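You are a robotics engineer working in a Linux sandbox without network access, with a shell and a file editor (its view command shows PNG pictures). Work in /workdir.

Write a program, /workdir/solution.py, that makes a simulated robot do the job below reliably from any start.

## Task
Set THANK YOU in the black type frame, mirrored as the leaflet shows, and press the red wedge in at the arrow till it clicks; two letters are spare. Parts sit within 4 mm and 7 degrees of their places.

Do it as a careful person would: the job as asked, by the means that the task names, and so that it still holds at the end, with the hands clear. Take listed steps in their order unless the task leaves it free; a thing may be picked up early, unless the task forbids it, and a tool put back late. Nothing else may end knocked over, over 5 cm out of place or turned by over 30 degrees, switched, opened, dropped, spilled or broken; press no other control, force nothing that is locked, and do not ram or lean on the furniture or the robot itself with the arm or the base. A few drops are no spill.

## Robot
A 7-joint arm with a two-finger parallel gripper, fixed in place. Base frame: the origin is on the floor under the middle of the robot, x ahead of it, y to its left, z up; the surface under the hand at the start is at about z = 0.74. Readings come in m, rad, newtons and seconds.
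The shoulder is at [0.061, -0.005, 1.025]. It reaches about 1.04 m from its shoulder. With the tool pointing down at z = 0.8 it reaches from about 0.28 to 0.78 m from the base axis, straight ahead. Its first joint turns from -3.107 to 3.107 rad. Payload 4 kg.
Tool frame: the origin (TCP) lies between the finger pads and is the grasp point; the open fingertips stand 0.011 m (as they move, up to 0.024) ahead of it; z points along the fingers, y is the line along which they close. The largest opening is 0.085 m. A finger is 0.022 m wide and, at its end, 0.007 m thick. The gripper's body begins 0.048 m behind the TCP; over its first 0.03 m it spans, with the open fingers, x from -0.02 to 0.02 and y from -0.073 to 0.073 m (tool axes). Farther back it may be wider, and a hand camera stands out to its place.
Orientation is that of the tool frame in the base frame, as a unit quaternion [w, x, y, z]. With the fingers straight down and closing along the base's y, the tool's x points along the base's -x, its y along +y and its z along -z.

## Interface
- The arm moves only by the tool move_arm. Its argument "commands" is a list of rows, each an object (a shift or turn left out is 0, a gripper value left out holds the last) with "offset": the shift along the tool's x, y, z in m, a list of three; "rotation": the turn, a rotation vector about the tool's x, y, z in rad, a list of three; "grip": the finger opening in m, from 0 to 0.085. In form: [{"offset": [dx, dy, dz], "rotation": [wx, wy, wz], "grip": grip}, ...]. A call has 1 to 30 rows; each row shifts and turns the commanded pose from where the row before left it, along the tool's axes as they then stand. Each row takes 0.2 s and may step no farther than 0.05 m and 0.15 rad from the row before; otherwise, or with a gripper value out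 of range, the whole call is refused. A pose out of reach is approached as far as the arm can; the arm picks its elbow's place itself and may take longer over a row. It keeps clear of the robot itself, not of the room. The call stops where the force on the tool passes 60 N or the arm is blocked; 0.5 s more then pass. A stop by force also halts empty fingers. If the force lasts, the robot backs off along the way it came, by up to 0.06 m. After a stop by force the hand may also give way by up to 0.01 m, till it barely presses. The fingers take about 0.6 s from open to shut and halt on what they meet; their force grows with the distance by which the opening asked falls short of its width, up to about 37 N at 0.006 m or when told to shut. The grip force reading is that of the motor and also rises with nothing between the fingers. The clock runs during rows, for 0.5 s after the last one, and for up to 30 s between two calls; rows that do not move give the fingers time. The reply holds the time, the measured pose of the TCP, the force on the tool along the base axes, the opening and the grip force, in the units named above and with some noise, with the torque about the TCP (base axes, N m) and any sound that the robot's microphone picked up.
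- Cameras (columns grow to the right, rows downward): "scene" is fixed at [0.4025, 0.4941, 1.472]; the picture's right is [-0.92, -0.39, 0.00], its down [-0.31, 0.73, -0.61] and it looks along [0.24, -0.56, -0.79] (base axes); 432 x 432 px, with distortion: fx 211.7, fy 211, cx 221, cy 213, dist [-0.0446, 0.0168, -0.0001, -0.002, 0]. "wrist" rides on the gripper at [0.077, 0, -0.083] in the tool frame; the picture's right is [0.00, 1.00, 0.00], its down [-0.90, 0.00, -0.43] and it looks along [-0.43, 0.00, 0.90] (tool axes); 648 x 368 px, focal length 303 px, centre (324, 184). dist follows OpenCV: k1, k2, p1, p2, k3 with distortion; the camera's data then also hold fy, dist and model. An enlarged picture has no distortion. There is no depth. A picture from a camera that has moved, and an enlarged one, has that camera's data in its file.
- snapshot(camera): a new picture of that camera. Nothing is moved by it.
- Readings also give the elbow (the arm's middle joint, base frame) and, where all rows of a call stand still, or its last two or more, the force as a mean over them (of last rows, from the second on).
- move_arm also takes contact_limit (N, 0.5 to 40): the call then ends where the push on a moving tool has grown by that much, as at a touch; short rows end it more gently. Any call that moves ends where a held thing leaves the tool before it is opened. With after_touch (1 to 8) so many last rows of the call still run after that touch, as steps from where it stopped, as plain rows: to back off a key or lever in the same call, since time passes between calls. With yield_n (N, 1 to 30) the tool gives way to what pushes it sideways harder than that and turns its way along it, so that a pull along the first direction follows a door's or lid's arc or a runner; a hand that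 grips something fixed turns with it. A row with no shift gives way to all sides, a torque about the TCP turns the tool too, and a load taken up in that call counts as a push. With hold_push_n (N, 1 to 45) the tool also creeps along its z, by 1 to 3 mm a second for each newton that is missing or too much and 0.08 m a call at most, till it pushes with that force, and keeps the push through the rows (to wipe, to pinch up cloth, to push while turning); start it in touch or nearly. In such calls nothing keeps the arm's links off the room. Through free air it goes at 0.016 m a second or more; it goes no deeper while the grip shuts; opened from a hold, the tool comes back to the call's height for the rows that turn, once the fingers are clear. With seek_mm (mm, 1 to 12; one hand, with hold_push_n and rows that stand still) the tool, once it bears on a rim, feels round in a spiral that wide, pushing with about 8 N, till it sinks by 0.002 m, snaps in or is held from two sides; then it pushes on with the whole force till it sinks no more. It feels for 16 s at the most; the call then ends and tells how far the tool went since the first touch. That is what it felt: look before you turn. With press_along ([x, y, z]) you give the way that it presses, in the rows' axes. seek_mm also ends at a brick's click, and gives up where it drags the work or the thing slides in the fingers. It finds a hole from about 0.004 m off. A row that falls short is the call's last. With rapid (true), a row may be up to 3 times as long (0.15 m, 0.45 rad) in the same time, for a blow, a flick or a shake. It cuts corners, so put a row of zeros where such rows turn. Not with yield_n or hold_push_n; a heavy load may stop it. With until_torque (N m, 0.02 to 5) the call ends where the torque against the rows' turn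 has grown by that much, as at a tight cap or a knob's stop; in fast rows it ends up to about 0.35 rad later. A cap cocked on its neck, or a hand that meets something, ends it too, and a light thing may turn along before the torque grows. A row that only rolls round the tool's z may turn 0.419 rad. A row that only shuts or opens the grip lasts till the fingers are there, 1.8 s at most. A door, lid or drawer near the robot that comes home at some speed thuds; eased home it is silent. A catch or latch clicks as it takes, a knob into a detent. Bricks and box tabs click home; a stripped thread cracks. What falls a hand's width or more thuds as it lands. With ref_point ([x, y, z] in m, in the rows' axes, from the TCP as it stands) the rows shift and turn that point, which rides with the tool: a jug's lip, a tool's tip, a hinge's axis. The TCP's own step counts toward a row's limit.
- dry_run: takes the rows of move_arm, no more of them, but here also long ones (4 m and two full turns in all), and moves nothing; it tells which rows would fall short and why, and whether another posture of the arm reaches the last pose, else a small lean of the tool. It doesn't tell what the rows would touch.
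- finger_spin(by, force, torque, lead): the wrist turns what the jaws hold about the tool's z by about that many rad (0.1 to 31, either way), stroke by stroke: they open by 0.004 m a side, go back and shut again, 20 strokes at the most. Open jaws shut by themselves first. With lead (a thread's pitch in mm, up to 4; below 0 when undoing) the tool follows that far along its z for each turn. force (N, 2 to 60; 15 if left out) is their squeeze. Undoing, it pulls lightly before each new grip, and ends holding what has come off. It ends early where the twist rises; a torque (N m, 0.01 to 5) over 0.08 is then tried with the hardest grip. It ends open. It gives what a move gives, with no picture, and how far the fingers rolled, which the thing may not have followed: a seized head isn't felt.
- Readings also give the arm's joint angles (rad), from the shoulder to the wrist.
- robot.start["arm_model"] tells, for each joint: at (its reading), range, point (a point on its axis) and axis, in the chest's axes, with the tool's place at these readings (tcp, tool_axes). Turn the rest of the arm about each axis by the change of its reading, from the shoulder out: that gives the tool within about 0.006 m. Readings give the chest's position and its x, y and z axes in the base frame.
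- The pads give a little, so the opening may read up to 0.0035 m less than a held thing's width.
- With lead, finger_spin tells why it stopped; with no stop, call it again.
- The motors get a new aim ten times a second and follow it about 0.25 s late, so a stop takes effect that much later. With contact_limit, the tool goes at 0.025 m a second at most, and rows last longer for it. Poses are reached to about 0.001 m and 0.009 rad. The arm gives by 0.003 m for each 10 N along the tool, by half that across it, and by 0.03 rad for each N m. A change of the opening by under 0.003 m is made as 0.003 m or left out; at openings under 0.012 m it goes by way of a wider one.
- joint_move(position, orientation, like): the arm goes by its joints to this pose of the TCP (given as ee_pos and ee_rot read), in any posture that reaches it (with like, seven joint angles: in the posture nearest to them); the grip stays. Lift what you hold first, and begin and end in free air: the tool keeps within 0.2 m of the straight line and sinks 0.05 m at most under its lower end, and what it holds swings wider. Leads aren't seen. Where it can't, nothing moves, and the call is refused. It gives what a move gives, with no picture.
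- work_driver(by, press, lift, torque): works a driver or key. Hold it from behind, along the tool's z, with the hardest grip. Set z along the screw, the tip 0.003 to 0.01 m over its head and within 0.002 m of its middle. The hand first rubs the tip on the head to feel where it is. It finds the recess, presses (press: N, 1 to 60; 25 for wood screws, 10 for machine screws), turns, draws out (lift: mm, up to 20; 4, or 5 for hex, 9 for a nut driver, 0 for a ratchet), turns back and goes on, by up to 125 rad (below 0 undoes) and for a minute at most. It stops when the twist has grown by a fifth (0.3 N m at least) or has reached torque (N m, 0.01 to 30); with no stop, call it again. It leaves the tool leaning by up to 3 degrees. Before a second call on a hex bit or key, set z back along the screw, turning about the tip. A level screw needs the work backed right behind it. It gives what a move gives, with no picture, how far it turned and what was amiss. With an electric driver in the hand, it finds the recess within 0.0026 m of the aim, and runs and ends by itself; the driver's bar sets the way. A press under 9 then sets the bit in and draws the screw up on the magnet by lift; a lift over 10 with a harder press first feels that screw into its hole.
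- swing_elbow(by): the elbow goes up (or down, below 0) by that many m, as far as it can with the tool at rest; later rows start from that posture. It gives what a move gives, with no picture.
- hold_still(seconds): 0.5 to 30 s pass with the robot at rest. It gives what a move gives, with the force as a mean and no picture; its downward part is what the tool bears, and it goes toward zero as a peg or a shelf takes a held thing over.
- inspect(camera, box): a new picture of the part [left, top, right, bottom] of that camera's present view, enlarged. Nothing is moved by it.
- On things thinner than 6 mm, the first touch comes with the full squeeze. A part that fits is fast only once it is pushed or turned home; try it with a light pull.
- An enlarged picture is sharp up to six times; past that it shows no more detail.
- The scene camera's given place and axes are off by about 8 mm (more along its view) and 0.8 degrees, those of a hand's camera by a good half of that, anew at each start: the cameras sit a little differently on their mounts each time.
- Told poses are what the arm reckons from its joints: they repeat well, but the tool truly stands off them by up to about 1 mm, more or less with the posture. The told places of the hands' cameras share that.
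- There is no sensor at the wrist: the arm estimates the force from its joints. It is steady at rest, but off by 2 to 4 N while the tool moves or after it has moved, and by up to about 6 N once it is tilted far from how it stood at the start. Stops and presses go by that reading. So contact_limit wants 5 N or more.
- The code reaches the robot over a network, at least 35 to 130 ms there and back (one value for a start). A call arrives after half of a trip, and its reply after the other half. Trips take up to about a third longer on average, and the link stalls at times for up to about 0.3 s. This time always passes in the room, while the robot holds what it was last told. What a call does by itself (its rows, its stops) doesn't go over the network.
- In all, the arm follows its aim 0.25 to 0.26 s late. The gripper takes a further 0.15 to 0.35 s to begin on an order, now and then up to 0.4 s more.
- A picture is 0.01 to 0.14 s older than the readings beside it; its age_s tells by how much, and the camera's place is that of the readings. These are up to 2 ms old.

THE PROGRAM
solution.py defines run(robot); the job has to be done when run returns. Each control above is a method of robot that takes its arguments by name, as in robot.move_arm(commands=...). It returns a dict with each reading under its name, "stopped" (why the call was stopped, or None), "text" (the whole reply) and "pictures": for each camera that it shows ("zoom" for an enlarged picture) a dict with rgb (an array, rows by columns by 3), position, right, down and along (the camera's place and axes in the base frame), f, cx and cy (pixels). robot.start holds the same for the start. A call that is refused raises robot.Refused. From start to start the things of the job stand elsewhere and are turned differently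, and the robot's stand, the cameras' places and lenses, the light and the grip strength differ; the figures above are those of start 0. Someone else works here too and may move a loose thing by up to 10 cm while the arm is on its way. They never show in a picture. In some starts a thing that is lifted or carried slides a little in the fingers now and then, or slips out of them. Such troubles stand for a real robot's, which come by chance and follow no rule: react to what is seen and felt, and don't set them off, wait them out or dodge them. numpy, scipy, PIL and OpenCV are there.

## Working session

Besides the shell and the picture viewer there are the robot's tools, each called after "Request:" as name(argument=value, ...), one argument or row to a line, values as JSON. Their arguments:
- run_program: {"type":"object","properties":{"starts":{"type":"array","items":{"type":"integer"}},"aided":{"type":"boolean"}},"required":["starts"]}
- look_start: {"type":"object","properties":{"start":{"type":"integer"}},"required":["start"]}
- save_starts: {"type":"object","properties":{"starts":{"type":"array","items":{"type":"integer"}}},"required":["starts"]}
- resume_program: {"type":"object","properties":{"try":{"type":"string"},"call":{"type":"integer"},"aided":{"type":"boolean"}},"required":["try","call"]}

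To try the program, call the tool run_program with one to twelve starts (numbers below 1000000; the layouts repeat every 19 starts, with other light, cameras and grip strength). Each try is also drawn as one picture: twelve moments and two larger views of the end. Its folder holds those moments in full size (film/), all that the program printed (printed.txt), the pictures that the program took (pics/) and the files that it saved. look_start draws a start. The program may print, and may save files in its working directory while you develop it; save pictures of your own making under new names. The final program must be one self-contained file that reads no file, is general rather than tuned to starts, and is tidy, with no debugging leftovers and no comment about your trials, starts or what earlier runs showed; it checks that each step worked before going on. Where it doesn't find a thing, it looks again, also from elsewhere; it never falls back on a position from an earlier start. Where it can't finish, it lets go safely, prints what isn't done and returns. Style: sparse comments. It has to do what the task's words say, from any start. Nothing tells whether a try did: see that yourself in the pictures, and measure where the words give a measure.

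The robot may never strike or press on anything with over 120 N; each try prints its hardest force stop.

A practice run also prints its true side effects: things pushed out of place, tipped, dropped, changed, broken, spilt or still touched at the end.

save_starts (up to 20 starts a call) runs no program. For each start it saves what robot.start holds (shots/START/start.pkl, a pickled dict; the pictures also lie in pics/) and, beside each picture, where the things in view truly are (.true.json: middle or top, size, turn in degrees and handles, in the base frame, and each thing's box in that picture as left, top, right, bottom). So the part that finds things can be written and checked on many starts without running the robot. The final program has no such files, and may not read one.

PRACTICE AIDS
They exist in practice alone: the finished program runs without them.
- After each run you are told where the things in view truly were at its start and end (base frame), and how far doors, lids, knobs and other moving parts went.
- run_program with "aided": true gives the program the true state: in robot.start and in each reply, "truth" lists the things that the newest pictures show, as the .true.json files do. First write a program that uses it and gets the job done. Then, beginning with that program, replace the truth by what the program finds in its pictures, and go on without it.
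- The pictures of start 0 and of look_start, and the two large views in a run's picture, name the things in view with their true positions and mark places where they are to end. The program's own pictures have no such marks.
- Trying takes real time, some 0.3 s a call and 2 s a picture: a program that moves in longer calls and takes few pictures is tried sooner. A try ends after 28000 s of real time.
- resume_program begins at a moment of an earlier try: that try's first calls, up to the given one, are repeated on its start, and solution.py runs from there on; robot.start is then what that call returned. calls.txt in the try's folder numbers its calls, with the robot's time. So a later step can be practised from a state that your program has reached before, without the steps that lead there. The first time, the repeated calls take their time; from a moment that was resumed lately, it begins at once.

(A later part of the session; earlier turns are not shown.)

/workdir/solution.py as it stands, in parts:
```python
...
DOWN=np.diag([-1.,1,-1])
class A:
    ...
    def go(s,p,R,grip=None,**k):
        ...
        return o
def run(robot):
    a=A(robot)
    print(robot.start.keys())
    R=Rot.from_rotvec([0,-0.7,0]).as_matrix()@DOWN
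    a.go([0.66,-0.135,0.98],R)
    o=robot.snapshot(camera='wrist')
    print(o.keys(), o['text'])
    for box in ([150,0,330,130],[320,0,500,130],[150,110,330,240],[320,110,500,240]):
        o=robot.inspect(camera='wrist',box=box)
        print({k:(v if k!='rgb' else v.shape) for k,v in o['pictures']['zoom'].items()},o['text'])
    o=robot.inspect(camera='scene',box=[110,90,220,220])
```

View /workdir/v/a.png

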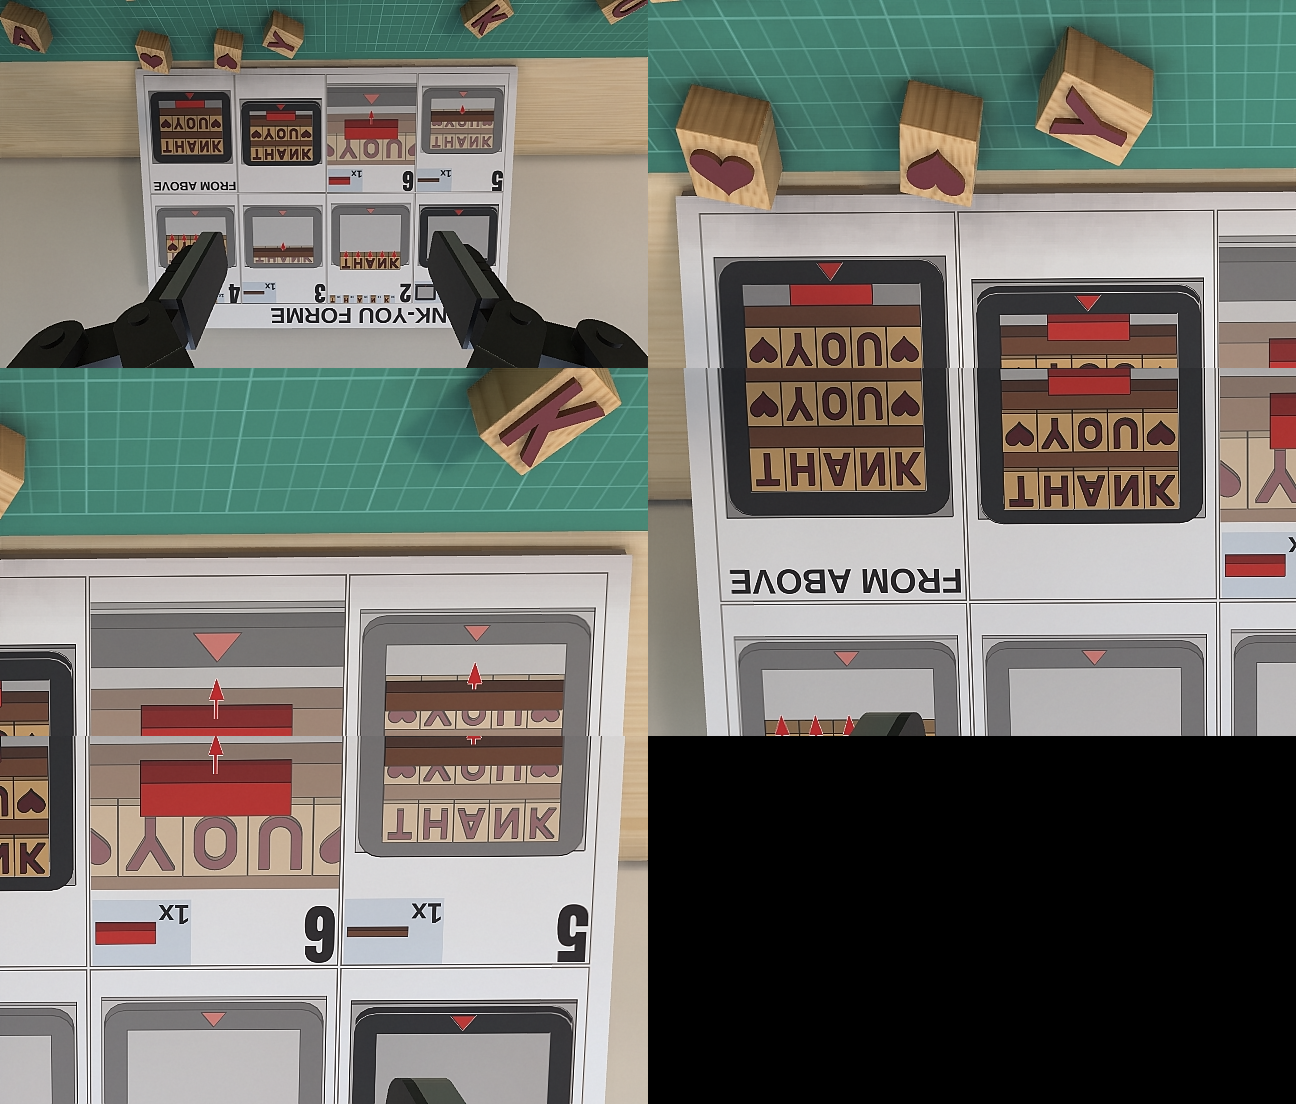

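```bash
cd /workdir; python3 - <<'EOF'
s=open('solution.py').read()
s=s[:s.index('def run')]+'''def run(robot):
    a=A(robot)
    R=Rot.from_rotvec([0,-0.95,0]).as_matrix()@DOWN
    a.go([0.68,-0.135,1.08],R)
    o=robot.snapshot(camera='wrist')
    for box in ([130,30,330,143],[320,30,520,143],[130,120,330,233],[320,120,520,233]):
        o=robot.inspect(camera='wrist',box=box)
    a.go([0.55,-0.135,0.86],DOWN)
    o=robot.snapshot(camera='wrist')
    o=robot.inspect(camera='wrist',box=[200,60,450,200])
    R=Rot.from_rotvec([0,0,np.pi/2]).as_matrix()@DOWN
    a.go([0.6,-0.15,0.85],R)
    o=robot.snapshot(camera='wrist')
    a.go([0.44,-0.06,0.82],R)
    o=robot.snapshot(camera='wrist')
    o=robot.inspect(camera='wrist',box=[200,60,450,200])
'''
open('solution.py','w').write(s)
EOF
```

```text
(no output)
```

Request:
run_program(
  starts=[0],
  aided=true,
)

```text
start 0: the program ran to its end; ended at 12 s after 14 calls; force stops 0; side effects: none; picture: runs/003_start0/film.png
truly, at the start (base frame, m): letter t type block middle [0.573, -0.011, 0.762], turned 79.0 degrees; letter h type block middle [0.652, 0.085, 0.762], turned 177.0 degrees; letter a type block middle [0.727, -0.4, 0.762], turned 61.0 degrees; letter n type block middle [0.632, 0.246, 0.762], turned 58.0 degrees; letter k type block middle [0.714, 0.0, 0.762], turned -126.0 degrees; heart type block middle [0.755, -0.301, 0.762], turned 73.0 degrees; letter y type block middle [0.736, -0.174, 0.762], turned 148.0 degrees; letter o type block middle [0.662, -0.379, 0.762], turned 118.0 degrees; letter u type block middle [0.701, 0.105, 0.762], turned 55.0 degrees; heart type block middle [0.754, -0.229, 0.762], turned -108.0 degrees; spacing bar middle [0.439, 0.033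, 0.755], turned 55.0 degrees; spacing bar middle [0.42, -0.349, 0.747], turned 111.0 degrees; red locking wedge middle [0.44, -0.078, 0.753], turned 131.0 degrees; black type frame middle [0.615, -0.135, 0.758], turned -90.0 degrees; green project board middle [0.615, -0.135, 0.745], turned -90.0 degrees; letter v type block middle [0.68, -0.28, 0.762], turned -85.0 degrees
truly, at the end (base frame, m): letter t type block middle [0.573, -0.011, 0.762], turned 79.0 degrees; letter h type block middle [0.652, 0.085, 0.762], turned 177.0 degrees; letter a type block middle [0.727, -0.4, 0.762], turned 61.0 degrees; letter n type block middle [0.632, 0.246, 0.762], turned 58.0 degrees; letter k type block middle [0.714, 0.0, 0.762], turned -126.0 degrees; heart type block middle [0.755, -0.301, 0.762], turned 73.0 degrees; letter y type block middle [0.736, -0.174, 0.762], turned 148.0 degrees; letter o type block middle [0.662, -0.379, 0.762], turned 118.0 degrees; letter u type block middle [0.701, 0.105, 0.762], turned 55.0 degrees; heart type block middle [0.754, -0.229, 0.762], turned -108.0 degrees; spacing bar middle [0.439, 0.033, 0.755], turned 55.0 degrees; red locking wedge middle [0.44, -0.078, 0.753], turned 131.0 degrees; black type frame middle [0.615, -0.135, 0.758], turned -90.0 degrees; green project board middle [0.615, -0.135, 0.745], turned -90.0 degrees; letter v type block middle [0.68, -0.28, 0.762], turned -85.0 degrees; letter e type block middle [0.605, -0.35, 0.762], turned -94.0 degrees
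time: 3.2
ee_pos: [0.6804, -0.1345, 1.08]
ee_rot: [0.458, 0.001, 0.889, 0.001]
wrist_force: [-0.7, -0.7, 1.0]
torque: [0.42, 0.24, 0.03]
finger_gap: 0.0851
grasp_force: 0.0
joint angles: [-0.567, 0.321, -0.279, 1.819, -1.1, 0.215, -1.805]
elbow: [0.168, -0.0749, 1.4252]
joints allow a turn about the tool's z of: [1.396, -6.283]
chest position: [-0.0, -0.0001, 1.0247]
chest axes: [[1.0, 0.0, 0.0], [0.0, 1.0, 0.0], [0.0, 0.0, 1.0]] []
time: 5.7
ee_pos: [0.5507, -0.1348, 0.8613]
ee_rot: [0.002, 0.001, 1.0, 0.001]
wrist_force: [-1.6, 1.2, 0.9]
torque: [-0.08, 0.12, 0.05]
finger_gap: 0.0851
grasp_force: 0.1
joint angles: [0.003, 0.681, 0.452, 1.569, -0.344, 0.969, -2.587]
elbow: [0.327, -0.0049, 1.3502]
joints allow a turn about the tool's z of: [1.047, -6.283]
chest position: [-0.0001, -0.0001, 1.0247]
chest axes: [[1.0, 0.0, 0.0001], [0.0, 1.0, 0.0], [-0.0001, 0.0, 1.0]] []
time: 9.5
ee_pos: [0.6004, -0.15, 0.8505]
ee_rot: [-0.001, -0.706, 0.708, 0.0]
wrist_force: [0.0, 0.1, -0.3]
torque: [0.07, 0.13, 0.12]
finger_gap: 0.0851
grasp_force: 0.0
joint angles: [-0.248, 0.773, 0.042, 1.353, -0.031, 1.016, -1.279]
elbow: [0.344, -0.0782, 1.326]
joints allow a turn about the tool's z of: [2.443, -5.061]
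chest position: [-0.0, -0.0001, 1.0247]
chest axes: [[1.0, 0.0, 0.0], [0.0, 1.0, 0.0], [0.0, 0.0, 1.0]] []
time: 12.0
ee_pos: [0.4407, -0.0601, 0.8201]
ee_rot: [-0.001, -0.706, 0.708, 0.0]
wrist_force: [-1.1, -0.8, -1.5]
torque: [0.29, -0.12, -0.1]
finger_gap: 0.0851
grasp_force: 0.1
joint angles: [-0.14, 0.52, 0.024, 2.025, -0.017, 0.597, -1.398]
elbow: [0.2659, -0.0352, 1.3898]
joints allow a turn about the tool's z of: [2.793, -5.585]
chest position: [-0.0, -0.0001, 1.0247]
chest axes: [[1.0, 0.0, 0.0], [0.0, 1.0, 0.0], [0.0, 0.0, 1.0]] []
```

```bash
cd /workdir; cat > mont.py <<'EOF'
import cv2,numpy as np,sys
def mont(ims,cols=2):
    ims=list(ims)
    h=max(i.shape[0] for i in ims);w=max(i.shape[1] for i in ims)
    ims=[cv2.copyMakeBorder(i,0,h-i.shape[0],0,w-i.shape[1],cv2.BORDER_CONSTANT) for i in ims]
    while len(ims)%cols: ims.append(ims[0]*0)
    return np.vstack([np.hstack(ims[k:k+cols]) for k in range(0,len(ims),cols)])
if __name__=='__main__':
    cv2.imwrite(sys.argv[1],mont([cv2.imread(f) for f in sys.argv[3:]],int(sys.argv[2])))
EOF
python3 -c "
import cv2,numpy as np,glob
from mont import mont
fs=sorted(glob.glob('runs/003_start0/pics/*.png'));print(fs)
ims=[cv2.imread(f) for f in fs]
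cv2.imwrite('v/a.png',mont(ims[3:7])[::-1,::-1])
cv2.imwrite('v/b.png',mont(ims[7:]))
"
```

```text
['runs/003_start0/pics/000_scene.png', 'runs/003_start0/pics/000_wrist.png', 'runs/003_start0/pics/002_wrist.png', 'runs/003_start0/pics/003_zoom.png', 'runs/003_start0/pics/004_zoom.png', 'runs/003_start0/pics/005_zoom.png', 'runs/003_start0/pics/006_zoom.png', 'runs/003_start0/pics/009_wrist.png', 'runs/003_start0/pics/010_zoom.png', 'runs/003_start0/pics/012_wrist.png', 'runs/003_start0/pics/015_wrist.png', 'runs/003_start0/pics/016_zoom.png']
```

View /workdir/v/a.png

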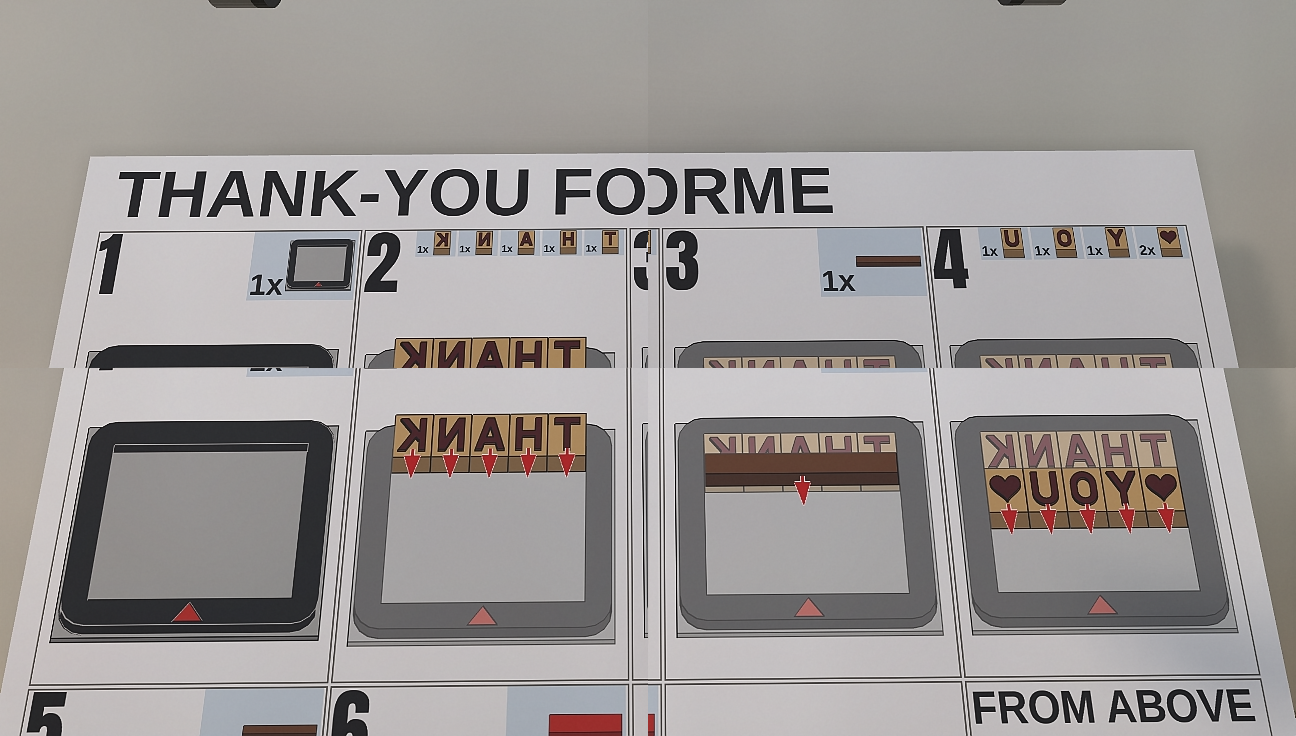

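View /workdir/v/b.png

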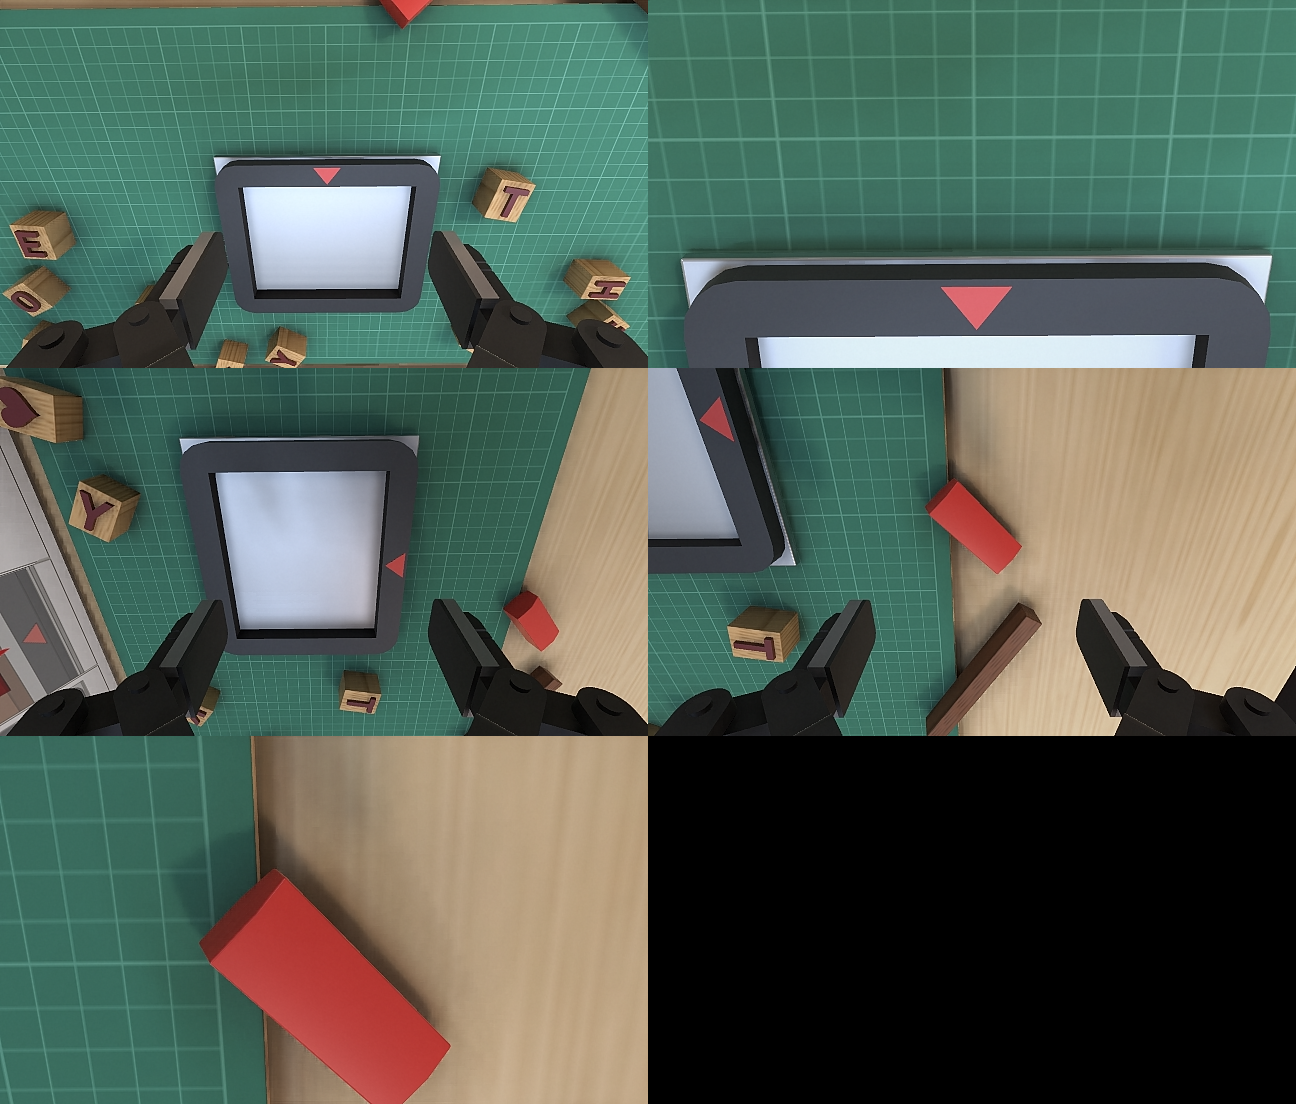

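```bash
cd /workdir; mkdir -p dev data; cat > dev/base.py <<'EOF'
import numpy as np, cv2, pickle, os, sys
from scipy.spatial.transform import Rotation as Rot
def q2R(q): return Rot.from_quat([q[1],q[2],q[3],q[0]]).as_matrix()
def rv(v): return Rot.from_rotvec(v).as_matrix()
def toolR(yaw,tilt=0.): return rv([0,0,yaw])@rv([0,-tilt,0])@np.diag([1.,-1,-1])
CAM=np.array([.077,0,-.083]); LOOK=np.array([-.43,0,.903])
class A:
    def __init__(s,r):
        s.r=r; s.p=np.array(r.start['ee_pos']); s.R=q2R(r.start['ee_rot']); s.o=r.start
        y=s.R[:,1]; s.yaw=np.arctan2(y[0],-y[1]); 
        if s.yaw>2.5 and r.start['joint angles'][6]<0: s.yaw-=2*np.pi
        s.tilt=np.arcsin(s.R[2,0]); s.pics=[]
    def go(s,p,yaw=None,tilt=None,grip=None,step=.04,wait=0,**k):
        p=np.array(p,float); yaw=s.yaw if yaw is None else yaw; tilt=s.tilt if tilt is None else tilt
        n=int(max(1,np.ceil(np.linalg.norm(p-s.p)/step),np.ceil(np.hypot(yaw-s.yaw,tilt-s.tilt)/0.14)))
        rows=[];Rc=s.R
        for i in range(1,n+1):
            Rn=toolR(s.yaw+(yaw-s.yaw)*i/n,s.tilt+(tilt-s.tilt)*i/n)
            row={'offset':list(Rc.T@(p-s.p)/n),'rotation':list(Rot.from_matrix(Rc.T@Rn).as_rotvec())}
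            if grip is not None: row['grip']=grip
            rows.append(row);Rc=Rn
        rows+=[{'offset':[0,0,0]}]*wait
        for i in range(0,len(rows),30): o=s.r.move_arm(commands=rows[i:i+30],**k)
        s.p=p;s.R=Rc;s.yaw=yaw;s.tilt=tilt;s.o=o
        if o['stopped']: s.p=np.array(o['ee_pos']); s.R=q2R(o['ee_rot'])
        return o
    def aim(s,t,d,yaw,tilt,**k):
        R=toolR(yaw,tilt); return s.go(np.array(t)-R@(CAM+LOOK*d),yaw,tilt,wait=2,**k)
    def pic(s,zoom=1,c=(324,184),tag=''):
        if zoom==1: o=s.r.snapshot(camera='wrist'); p=o['pictures']['wrist']
        else:
            o=s.r.inspect(camera='wrist',box=[c[0]-324/zoom,c[1]-184/zoom,c[0]+324/zoom,c[1]+184/zoom]); p=o['pictures']['zoom']
        p=dict(p); p.update(tag=tag,ee_pos=s.o['ee_pos'],ee_rot=s.o['ee_rot'],cmd=(s.p,s.R),truth=o.get('truth'),gap=s.o['finger_gap']); s.pics.append(p); return p
def find(r,name): return [t for t in r.start['truth'] if name in t['name']] if isinstance(r.start['truth'],list) else r.start['truth']
EOF
cat > solution.py <<'EOF'
import sys; sys.path.insert(0,'/workdir/dev')
from base import *
def run(robot):
    print(os.getcwd(), type(robot.start['truth']))
    a=A(robot)
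    F=np.array([0.615,0.065,0.766])
    for yaw,tilt,d in [(-2.6,0,.2),(-1.57,0,.2),(-1.57,.45,.22),(0,.45,.2),(0,.9,.22),(1.57,0,.2),(1.57,.45,.3),(2.6,-.2,.22)]:
        o=a.aim(F,d,yaw,tilt); a.pic(tag='frame'); 
        print(np.round((o['ee_pos']-a.p)*1000,1),np.round(Rot.from_matrix(a.R.T@q2R(o['ee_rot'])).as_rotvec(),4),o['joint angles'])
    W=[0.537,-0.054,0.757]
    for yaw,tilt in [(1.7,.45),(0.14,-.3),(0.14,.45),(-1.43,-.3),(-3,-.3)]:
        o=a.aim(W,.19,yaw,tilt); a.pic(3,tag='wedge')
        print(np.round((o['ee_pos']-a.p)*1000,1),np.round(Rot.from_matrix(a.R.T@q2R(o['ee_rot'])).as_rotvec(),4),o['joint angles'])
    for t in robot.start['truth']:
        if 'block' in t['name']:
            c=np.array(t['centre'])+[0,0,.01]
            o=a.aim(c,.2,np.arctan2(c[1],c[0]),.45); a.pic(4,tag=t['name'])
    a.aim([.68,-.08,.773],.2,0,.45); a.pic(4,tag='v')
    a.aim([.8,0.065,.8],.4,-1.57,.45); a.pic(1,tag='leaf')
    a.aim([.8,0.065,.8],.4,-2.6,-.3); a.pic(1,tag='leaf')
    pickle.dump(a.pics,open('pics.pkl','wb'))
EOF
```

```text
(no output)
```

Request:
run_program(
  starts=[1],
  aided=true,
)

```text
start 1: the program ran to its end; ended at 90 s after 55 calls; force stops 0; side effects: none; picture: runs/004_start1/film.png
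truly, at the start (base frame, m): letter t type block middle [0.7, -0.126, 0.762], turned -26.0 degrees; letter h type block middle [0.65, 0.219, 0.762], turned 89.0 degrees; letter a type block middle [0.7, -0.204, 0.762], turned -2.0 degrees; letter n type block middle [0.685, 0.422, 0.762], turned 16.0 degrees; letter k type block middle [0.71, 0.185, 0.762], turned 83.0 degrees; heart type block middle [0.713, 0.024, 0.762], turned -2.0 degrees; letter y type block middle [0.57, 0.271, 0.762], turned -92.0 degrees; letter o type block middle [0.689, -0.274, 0.762], turned -133.0 degrees; letter u type block middle [0.652, 0.368, 0.762], turned -75.0 degrees; heart type block middle [0.741, -0.06, 0.762], turned 119.0 degrees; spacing bar middle [0.547, 0.401, 0.758], turned 149.0 degrees; spacing bar middle [0.449, -0.2, 0.757], turned 32.0 degrees; red locking wedge middle [0.537, -0.054, 0.757], turned 8.0 degrees; black type frame middle [0.615, 0.065, 0.758], turned -90.0 degrees; green project board middle [0.615, 0.065, 0.745], turned -90.0 degrees; letter e type block middle [0.605, -0.15, 0.762], turned -94.0 degrees
truly, at the end (base frame, m): letter t type block middle [0.7, -0.126, 0.762], turned -26.0 degrees; letter h type block middle [0.65, 0.219, 0.762], turned 89.0 degrees; letter a type block middle [0.7, -0.204, 0.762], turned -2.0 degrees; letter n type block middle [0.685, 0.422, 0.762], turned 16.0 degrees; letter k type block middle [0.71, 0.185, 0.762], turned 83.0 degrees; heart type block middle [0.713, 0.024, 0.762], turned -2.0 degrees; letter y type block middle [0.57, 0.271, 0.762], turned -92.0 degrees; letter o type block middle [0.689, -0.274, 0.762], turned -133.0 degrees; letter u type block middle [0.652, 0.368, 0.762], turned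 -75.0 degrees; heart type block middle [0.741, -0.06, 0.762], turned 119.0 degrees; spacing bar middle [0.547, 0.401, 0.758], turned 149.0 degrees; spacing bar middle [0.449, -0.2, 0.757], turned 32.0 degrees; red locking wedge middle [0.537, -0.054, 0.757], turned 8.0 degrees; letter v type block middle [0.68, -0.08, 0.762], turned -85.0 degrees; letter e type block middle [0.605, -0.15, 0.762], turned -94.0 degrees; black type frame middle [0.615, 0.065, 0.758], turned -90.0 degrees
/workdir/runs/004_start1 <class 'list'>
[-0.4  0.1 -1.6] [-0.0025  0.0014 -0.0051] [0.274, 0.747, 0.3, 1.391, -0.239, 1.044, -2.524]
[-0.9  0.4 -2. ] [-0.0057 -0.     -0.002 ] [0.115, 0.754, 0.031, 1.351, -0.026, 1.044, -1.648]
[-0.8  0.7 -1.5] [-0.0014 -0.0036 -0.001 ] [0.517, 0.871, 0.25, 1.176, 0.237, 1.272, -1.997]
[-0.7  0.6 -1.6] [ 0.0015 -0.0003  0.0024] [0.044, 0.527, -0.169, 1.998, 0.747, 0.234, -0.869]
[-0.9  0.5 -1.9] [ 0.0063 -0.0022  0.0008] [-0.496, 1.166, -1.222, 2.508, 2.414, 1.499, -2.206]
[-1.2  0.8 -1.4] [ 0.      0.0028 -0.0022] [-0.412, 1.18, -1.377, 1.323, 1.143, 1.491, 0.717]
[-0.7  0.3 -1.3] [-0.0021 -0.0022 -0.0027] [-0.705, 1.241, -1.665, 1.213, 0.911, 1.524, 0.991]
[-0.8  1.1 -1.5] [ 0.0005  0.0022 -0.0069] [-0.431, 1.173, -1.517, 1.618, 1.37, 1.529, 1.433]
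[-0.5  0.6 -1.8] [0.0036 0.0006 0.0008] [-0.995, 1.428, -1.606, 1.426, 1.0, 1.492, 1.269]
[-0.4  0.4 -1.7] [ 0.0056  0.0006 -0.0087] [-0.499, 1.15, -1.094, 1.18, 0.876, 1.614, -0.349]
[-0.   0.8 -1.5] [ 0.0017 -0.0009 -0.0034] [-0.993, 0.785, -1.105, 2.222, 1.604, 0.532, -1.124]
[ 0.2 -0.  -2. ] [-0.0033 -0.0062 -0.0048] [-0.855, 0.991, -0.995, 1.501, 0.545, 1.114, -1.592]
[-0.2 -0.2 -1.4] [-0.0071 -0.0043 -0.0031] [-0.387, 0.494, -0.243, 2.089, 0.04, 0.286, -2.843]
```

```bash
cd /workdir; python3 -c "
import pickle,cv2
from mont import mont
P=pickle.load(open('runs/004_start1/pics.pkl','rb'))
b=lambda p:p['rgb'][...,::-1]
cv2.imwrite('v/a.png',mont([b(p) for p in P if p['tag'] in('wedge',)]+[b(P[-2])]))
cv2.imwrite('v/b.png',mont([b(p)[:,140:508] for p in P if 'block' in p['tag'] or p['tag']=='v'],4))
print([p['tag'] for p in P])
"
```

```text
['frame', 'frame', 'frame', 'frame', 'frame', 'frame', 'frame', 'frame', 'wedge', 'wedge', 'wedge', 'wedge', 'wedge', 'letter t type block', 'letter h type block', 'letter a type block', 'letter n type block', 'letter k type block', 'heart type block', 'letter y type block', 'letter o type block', 'letter u type block', 'heart type block', 'letter e type block', 'v', 'leaf', 'leaf']
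```

View /workdir/v/a.png

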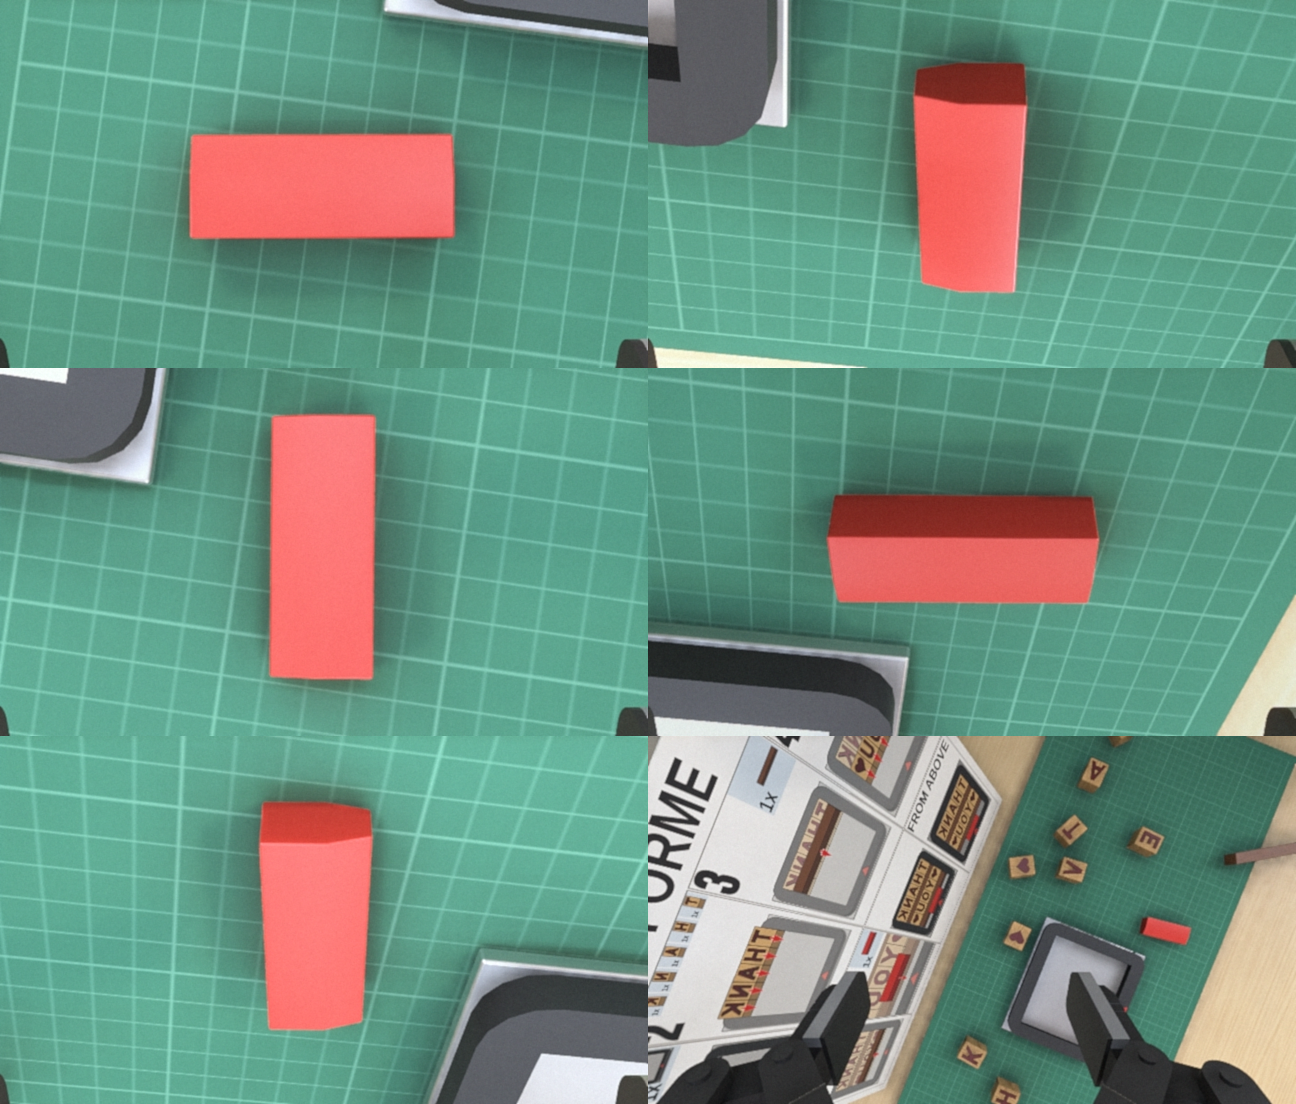

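View /workdir/v/b.png

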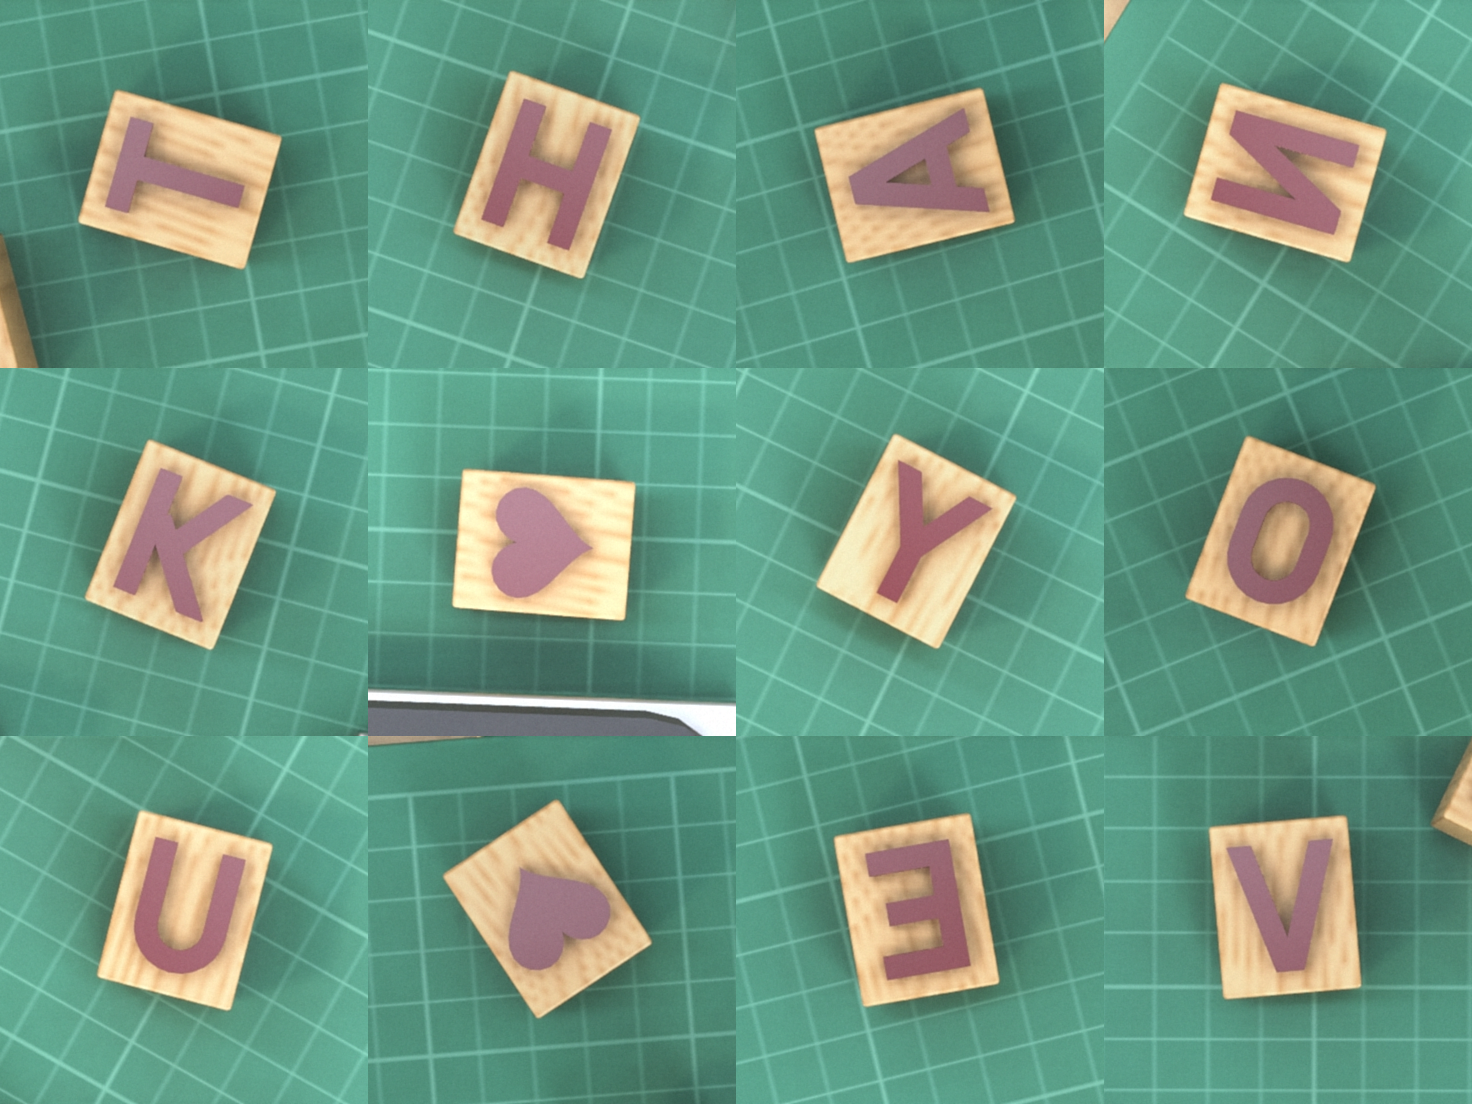

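```bash
cd /workdir; python3 -c "
import pickle,cv2
from mont import mont
P=pickle.load(open('runs/004_start1/pics.pkl','rb'))
b=lambda p:p['rgb'][...,::-1]
cv2.imwrite('v/a.png',mont([cv2.resize(b(p)[60:310,174:474],None,fx=1.4,fy=1.4,interpolation=cv2.INTER_CUBIC) for p in P if p['tag'] in('frame',)][:6],3))
"
```

```text
(no output)
```

View /workdir/v/a.png

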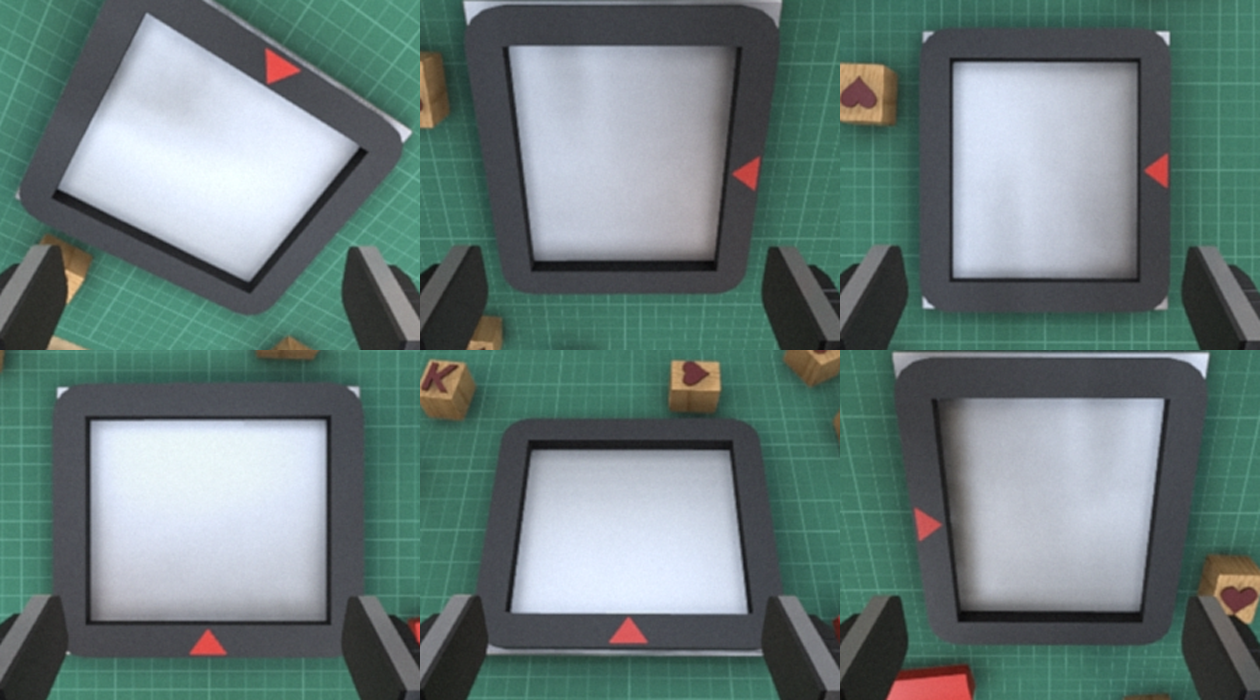

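```bash
cd /workdir; cat > dev/cal0.py <<'EOF'
import sys; sys.path.insert(0,'/workdir/dev')
from base import *
from scipy.optimize import least_squares
from scipy.ndimage import map_coordinates, gaussian_filter1d
def cam(p,m):
    C=np.array([p['right'],p['down'],p['along']]).T
    u,_,v=np.linalg.svd(C);C=u@v
    return p['position']+C@m[:3], C@rv(m[3:6])
def proj(p,m,X):
    o,C=cam(p,m); Y=(X-o)@C
    return Y[...,:2]/Y[...,2:]*p['f']+[p['cx'],p['cy']]
def segs(x,o):
    fx,fy,z,yaw,a,b,h=x[6:13]
    R=rv([0,0,yaw]);c=np.array([fx,fy,z]);out=[]
    ol=(o-c)@R
    for ax,s,half,oth in((0,1,a,b),(0,-1,a,b),(1,1,b,a),(1,-1,b,a)):
        vis=s*ol[ax]<half
        t=np.linspace(-.8,.8,24)*oth
        X=np.zeros((24,3));X[:,ax]=s*half;X[:,1-ax]=t;X[:,2]=0 if vis else h
        n=np.zeros(3);n[ax]=s
        out.append((X@R.T+c,R@n,vis,ax,s))
    return out
def fit(P,x,free,verbose=True):
    for rng in (14,6,3,3):
        obs=[]
        for k,p in enumerate(P):
            g=p['rgb'].astype(float).mean(2); g=(g/255)**2.2
            o,_=cam(p,x)
            for j,(X,n,vis,ax,s) in enumerate(segs(x,o)):
                u=proj(p,x,X); d=u[-1]-u[0]; d/=np.linalg.norm(d); nn=np.array([-d[1],d[0]])
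                if nn@(proj(p,x,X[0]+n*.001)-u[0])<0: nn=-nn
                t=np.arange(-rng,rng+.01,.25)*p['f']/303
                Q=u[:,None]+t[None,:,None]*nn
                pr=map_coordinates(g,[Q[...,1],Q[...,0]],order=1,mode='nearest')
                gr=-gaussian_filter1d(pr,2.5,axis=1,order=1,mode='nearest')
                i=gr[:,1:-1].argmax(1)+1;r=np.arange(len(i))
                a,b,c=gr[r,i-1],gr[r,i],gr[r,i+1]
                tt=t[i]+(t[1]-t[0])*np.clip(.5*(a-c)/(a-2*b+c-1e-12),-.5,.5)
                obs.append((k,j,u+tt[:,None]*nn,nn))
        def res(v):
            y=x.copy();y[free]=v;S=[segs(y,cam(p,y)[0]) for p in P]
            return np.concatenate([((proj(P[k],y,S[k][j][0])-q)@nn+y[13])*303/P[k]['f'] for k,j,q,nn in obs])
        r=least_squares(res,x[free],loss='soft_l1',f_scale=.3,x_scale=1e-3)
        x=x.copy();x[free]=r.x
    if verbose:
        print(np.round(x*1000,2),'rms',np.sqrt(np.mean(r.fun**2)),np.median(abs(r.fun)))
        print(np.round(r.fun.reshape(len(P),4,-1).mean(2),2))
    return x
if __name__=='__main__':
    P=[p for p in pickle.load(open('runs/004_start1/pics.pkl','rb')) if p['tag']=='frame']
    x=np.array([0,0,0,0,0,0,.615,.065,.754,0,.052,.061,.012,0])
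    x=fit(P,x,list(range(10)))
    x=fit(P,x,list(range(14)))
    np.save('data/cal1.npy',x)
    for p in P:
        R=q2R(p['ee_rot']);C=np.array([p['right'],p['down'],p['along']]).T
        print(np.round(R.T@(p['position']-p['ee_pos'])*1000,1),np.round(R.T@C[:,2],4),np.round(R.T@C[:,0],4),p['f'])
EOF
python3 dev/cal0.py
```

```text
[  1.83  -1.44 -11.11  -9.2   -1.02  -7.58 614.35  65.57 754.97   6.45
  52.    61.    12.     0.  ] rms 0.2079528776154851 0.10778722091331142
[[-0.23  0.12  0.    0.04]
 [ 0.05 -0.01 -0.28 -0.06]
 [ 0.03 -0.06  0.14  0.12]
 [-0.23  0.24 -0.19 -0.1 ]
 [ 0.02 -0.07  0.05 -0.06]
 [ 0.18  0.09  0.56 -0.07]
 [ 0.07 -0.03  0.04  0.01]
 [ 0.07 -0.35 -0.23  0.17]]
[  1.81  -1.49 -11.89  -9.41  -0.91  -6.63 614.36  65.56 755.16   5.49
  52.17  61.21  11.25 -89.8 ] rms 0.18906628006753767 0.11161069585435425
[[-0.18  0.12  0.01 -0.04]
 [ 0.02 -0.07 -0.23 -0.02]
 [-0.   -0.1   0.12  0.12]
 [-0.25  0.17 -0.22 -0.12]
 [ 0.09  0.01  0.03 -0.05]
 [ 0.15  0.05  0.55 -0.02]
 [ 0.05 -0.06  0.07 -0.01]
 [ 0.12 -0.18 -0.25  0.25]]
[ 77.2   0.3 -83.3] [-0.4291  0.0025  0.9032] [-5.e-04  1.e+00 -3.e-03] 302.7
[ 76.4   1.  -83.2] [-0.4315  0.0011  0.9021] [-0.0012  1.     -0.0017] 302.7
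[ 76.8   0.8 -83. ] [-0.4326  0.0019  0.9016] [ 9.0e-04  1.0e+00 -1.7e-03] 302.7
[ 76.1  -0.3 -83.6] [-4.303e-01  6.000e-04  9.027e-01] [-0.e+00  1.e+00 -7.e-04] 302.7
[ 76.7  -0.4 -83.5] [-4.329e-01  1.000e-04  9.014e-01] [-8.e-04  1.e+00 -5.e-04] 302.7
[ 76.7  -0.9 -83.1] [-4.309e-01 -4.000e-04  9.024e-01] [3.e-04 1.e+00 6.e-04] 302.7
[ 76.9  -0.9 -83. ] [-0.4296 -0.0021  0.903 ] [-4.0e-04  1.0e+00  2.1e-03] 302.7
[ 77.4  -0.2 -83.4] [-4.279e-01  1.000e-04  9.039e-01] [-1.1e-03  1.0e+00 -7.0e-04] 302.7
```

```bash
cd /workdir; cat > /tmp/t.py <<'EOF'
import sys; sys.path.insert(0,'/workdir/dev')
from cal0 import *
np.set_printoptions(suppress=True,linewidth=200)
P=pickle.load(open('runs/004_start1/pics.pkl','rb'))
a=np.arcsin(.43)
M=np.array([[0,1,0],[-np.cos(a),0,-np.sin(a)],[-np.sin(a),0,np.cos(a)]]).T
for p in P[::2]:
    C=np.array([p['right'],p['down'],p['along']]).T; R=C@M.T
    print(np.round((p['position']-R@CAM-p['ee_pos'])*1000,1),np.round(Rot.from_matrix(R@q2R(p['ee_rot']).T).as_rotvec()*1000,1), np.round((p['position']-R@CAM-p['cmd'][0])*1000,1),np.round(p['ee_pos'],2))
for i in range(0,19,2):
    d=pickle.load(open(f'shots/{i}/start.pkl','rb'));p=d['pictures']['wrist']
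    C=np.array([p['right'],p['down'],p['along']]).T; R=C@M.T
    m=d['arm_model']
    print(i,np.round((p['position']-R@CAM-d['ee_pos'])*1000,1),np.round((np.array(m['tcp'])+d['chest position']-d['ee_pos'])*1000,1),np.round(Rot.from_matrix(R@np.array(m['tool_axes'])).as_rotvec()*1000,1),p['f'])
EOF
python3 /tmp/t.py
```

```text
[-0.5  0.3  0.2] [ 2.1  2.4 -0.6] [-0.9  0.4 -1.4] [0.61 0.06 0.86]
[-1.   0.4 -0. ] [2.9 1.9 0.1] [-1.8  1.2 -1.5] [0.61 0.1  0.88]
[-1.   0.4  0. ] [ 0.3  3.2 -0.9] [-1.9  0.9 -1.9] [0.53 0.07 0.85]
[-1.1 -0.  -0.1] [0.4 2.1 0.5] [-1.8  0.3 -1.4] [0.61 0.03 0.96]
[-0.6 -0.1  0.3] [2.1 1.4 1.3] [-1.1  0.5 -1.5] [ 0.54 -0.09  0.84]
[-1.4  0.3  0.3] [1.2 1.9 0.9] [-1.4  1.1 -1.2] [ 0.5  -0.06  0.84]
[-0.3  0.4  0.2] [-0.9  1.8 -0.5] [-0.5  0.2 -1.2] [ 0.51 -0.06  0.84]
[-1.   0.1 -0.1] [-0.   1.2 -0.6] [-1.6  0.3 -2.1] [0.62 0.21 0.86]
[-1.1  0.1 -0.1] [ 1.3  2.6 -0.5] [-2.2  0.2 -1.9] [0.65 0.4  0.86]
[-1.   0.3  0.7] [0.2 2.4 0.2] [-1.4  0.1 -1.9] [0.68 0.02 0.86]
[-1.   0.2 -0.1] [0.5 1.2 0.5] [-1.6  0.6 -3. ] [ 0.66 -0.26  0.86]
[-1.3  0.3  0.3] [ 0.5  1.8 -0.2] [-2.   0.9 -1.9] [ 0.71 -0.06  0.86]
[-1.   0.4  0.4] [ 0.6  2.4 -0. ] [-1.9  1.1 -2.4] [ 0.64 -0.08  0.86]
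[-0.7  0.8  0.3] [0.8 1.  0.1] [ 17.2 -88.1 -57. ] [ 0.67 -0.11  0.98]
0 [-0.   0.9  0.7] [ 0.1 -0.3 -0.2] [-0.5  0.1 -0.4] 302.7
2 [ 0.3 -0.8  0.7] [ 0.2  0.  -0.1] [-0.5  1.3  1.1] 302.7
4 [ 1.5  0.7 -1.4] [0.  0.  0.1] [-1.4  1.3  0.9] 302.7
6 [-0.7  0.   0.4] [ 0.1 -0.4 -0.2] [-0.4  0.1  2.4] 302.7
8 [-0.2  0.9  0.6] [0.  0.  0.1] [2.1 1.3 1.2] 302.7
10 [ 0.5 -1.2  1.1] [ 0.  -0.   0.1] [ 0.1 -1.1 -0.4] 302.7
12 [0.7 0.9 0.7] [ 0.2 -0.1  0.2] [0.1 0.2 0.1] 302.7
14 [ 1.  -0.3  0.8] [ 0.  -0.3  0.1] [0.5 0.5 0.3] 302.7
16 [ 0.5 -1.2  1.1] [-0.2 -0.4  0.2] [ 0.1 -0.2  0.2] 302.7
18 [ 0.6 -0.6  1.2] [ 0.1 -0.4  0.3] [ 0.7 -0.3  1.9] 302.7
```

```bash
cd /workdir; cat > /tmp/t.py <<'EOF'
import json,numpy as np
np.set_printoptions(suppress=True,precision=3)
p=json.load(open('runs/002_start0/pics/002_wrist.json'))
def ray(u,v): return np.array(p['along'])+np.array(p['right'])*(u-p['cx'])/p['f']+np.array(p['down'])*(v-p['cy'])/p['f']
o=np.array(p['position'])
B=[o+ray(*q)*(0.742-o[2])/ray(*q)[2] for q in((137,68),(517,65))]
print(B)
for q in((148,327),):
    r=ray(*q);print(o+r*(B[0][1]-o[1])/r[1])
for q in ((50,152),(600,157)):
    print('table back',o+ray(*q)*(0.74-o[2])/ray(*q)[2])
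EOF
python3 /tmp/t.py
cat > solution.py <<'EOF'
import sys; sys.path.insert(0,'/workdir/dev')
from base import *
def run(robot):
    a=A(robot)
    for g in (.085,.06,.045,.03,.02,0):
        a.go([.48,.1,.785],-1.57,0,grip=g,wait=5)
        f0=a.o['wrist_force'][2]
        o=a.go([.48,.1,.75],contact_limit=6,step=.004)
        s=f"{g} {o['stopped']} z{o['ee_pos'][2]} f{o['wrist_force'][2]-f0:.1f} gap{o['finger_gap']} |"
        for k in range(3):
            o=a.go(a.p-[0,0,.0015],wait=3); s+=f" z{o['ee_pos'][2]} f{o['wrist_force'][2]-f0:.1f}"
        print(s)
        if g==.085: print(o['text'],o.keys())
    a.go([.45,.15,.80],2.3-np.pi,0,grip=.045,wait=5)
    sc=robot.start['pictures']['scene']
    def see():
        d=a.p+[0,0,.07]-sc['position']; u=sc['cx']+sc['f']*(d@sc['right'])/(d@sc['along']); v=sc['cy']+sc['f']*(d@sc['down'])/(d@sc['along'])
        robot.inspect(camera='scene',box=[u-40,v-40,u+40,v+40])
    see()
    a.go([.45,.15,.80],-2.8,0,wait=2); see()
    a.go([.45,.15,.80],-1.2,0,wait=2); see()
    a.go([.45,.15,.80],-1.57,0.9,wait=2); see()
EOF
```

```text
[array([ 0.794, -0.338,  0.742]), array([0.791, 0.074, 0.742])]
[ 0.935 -0.338  0.999]
table back [ 0.976 -0.584  0.74 ]
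table back [0.993 0.331 0.74 ]
```

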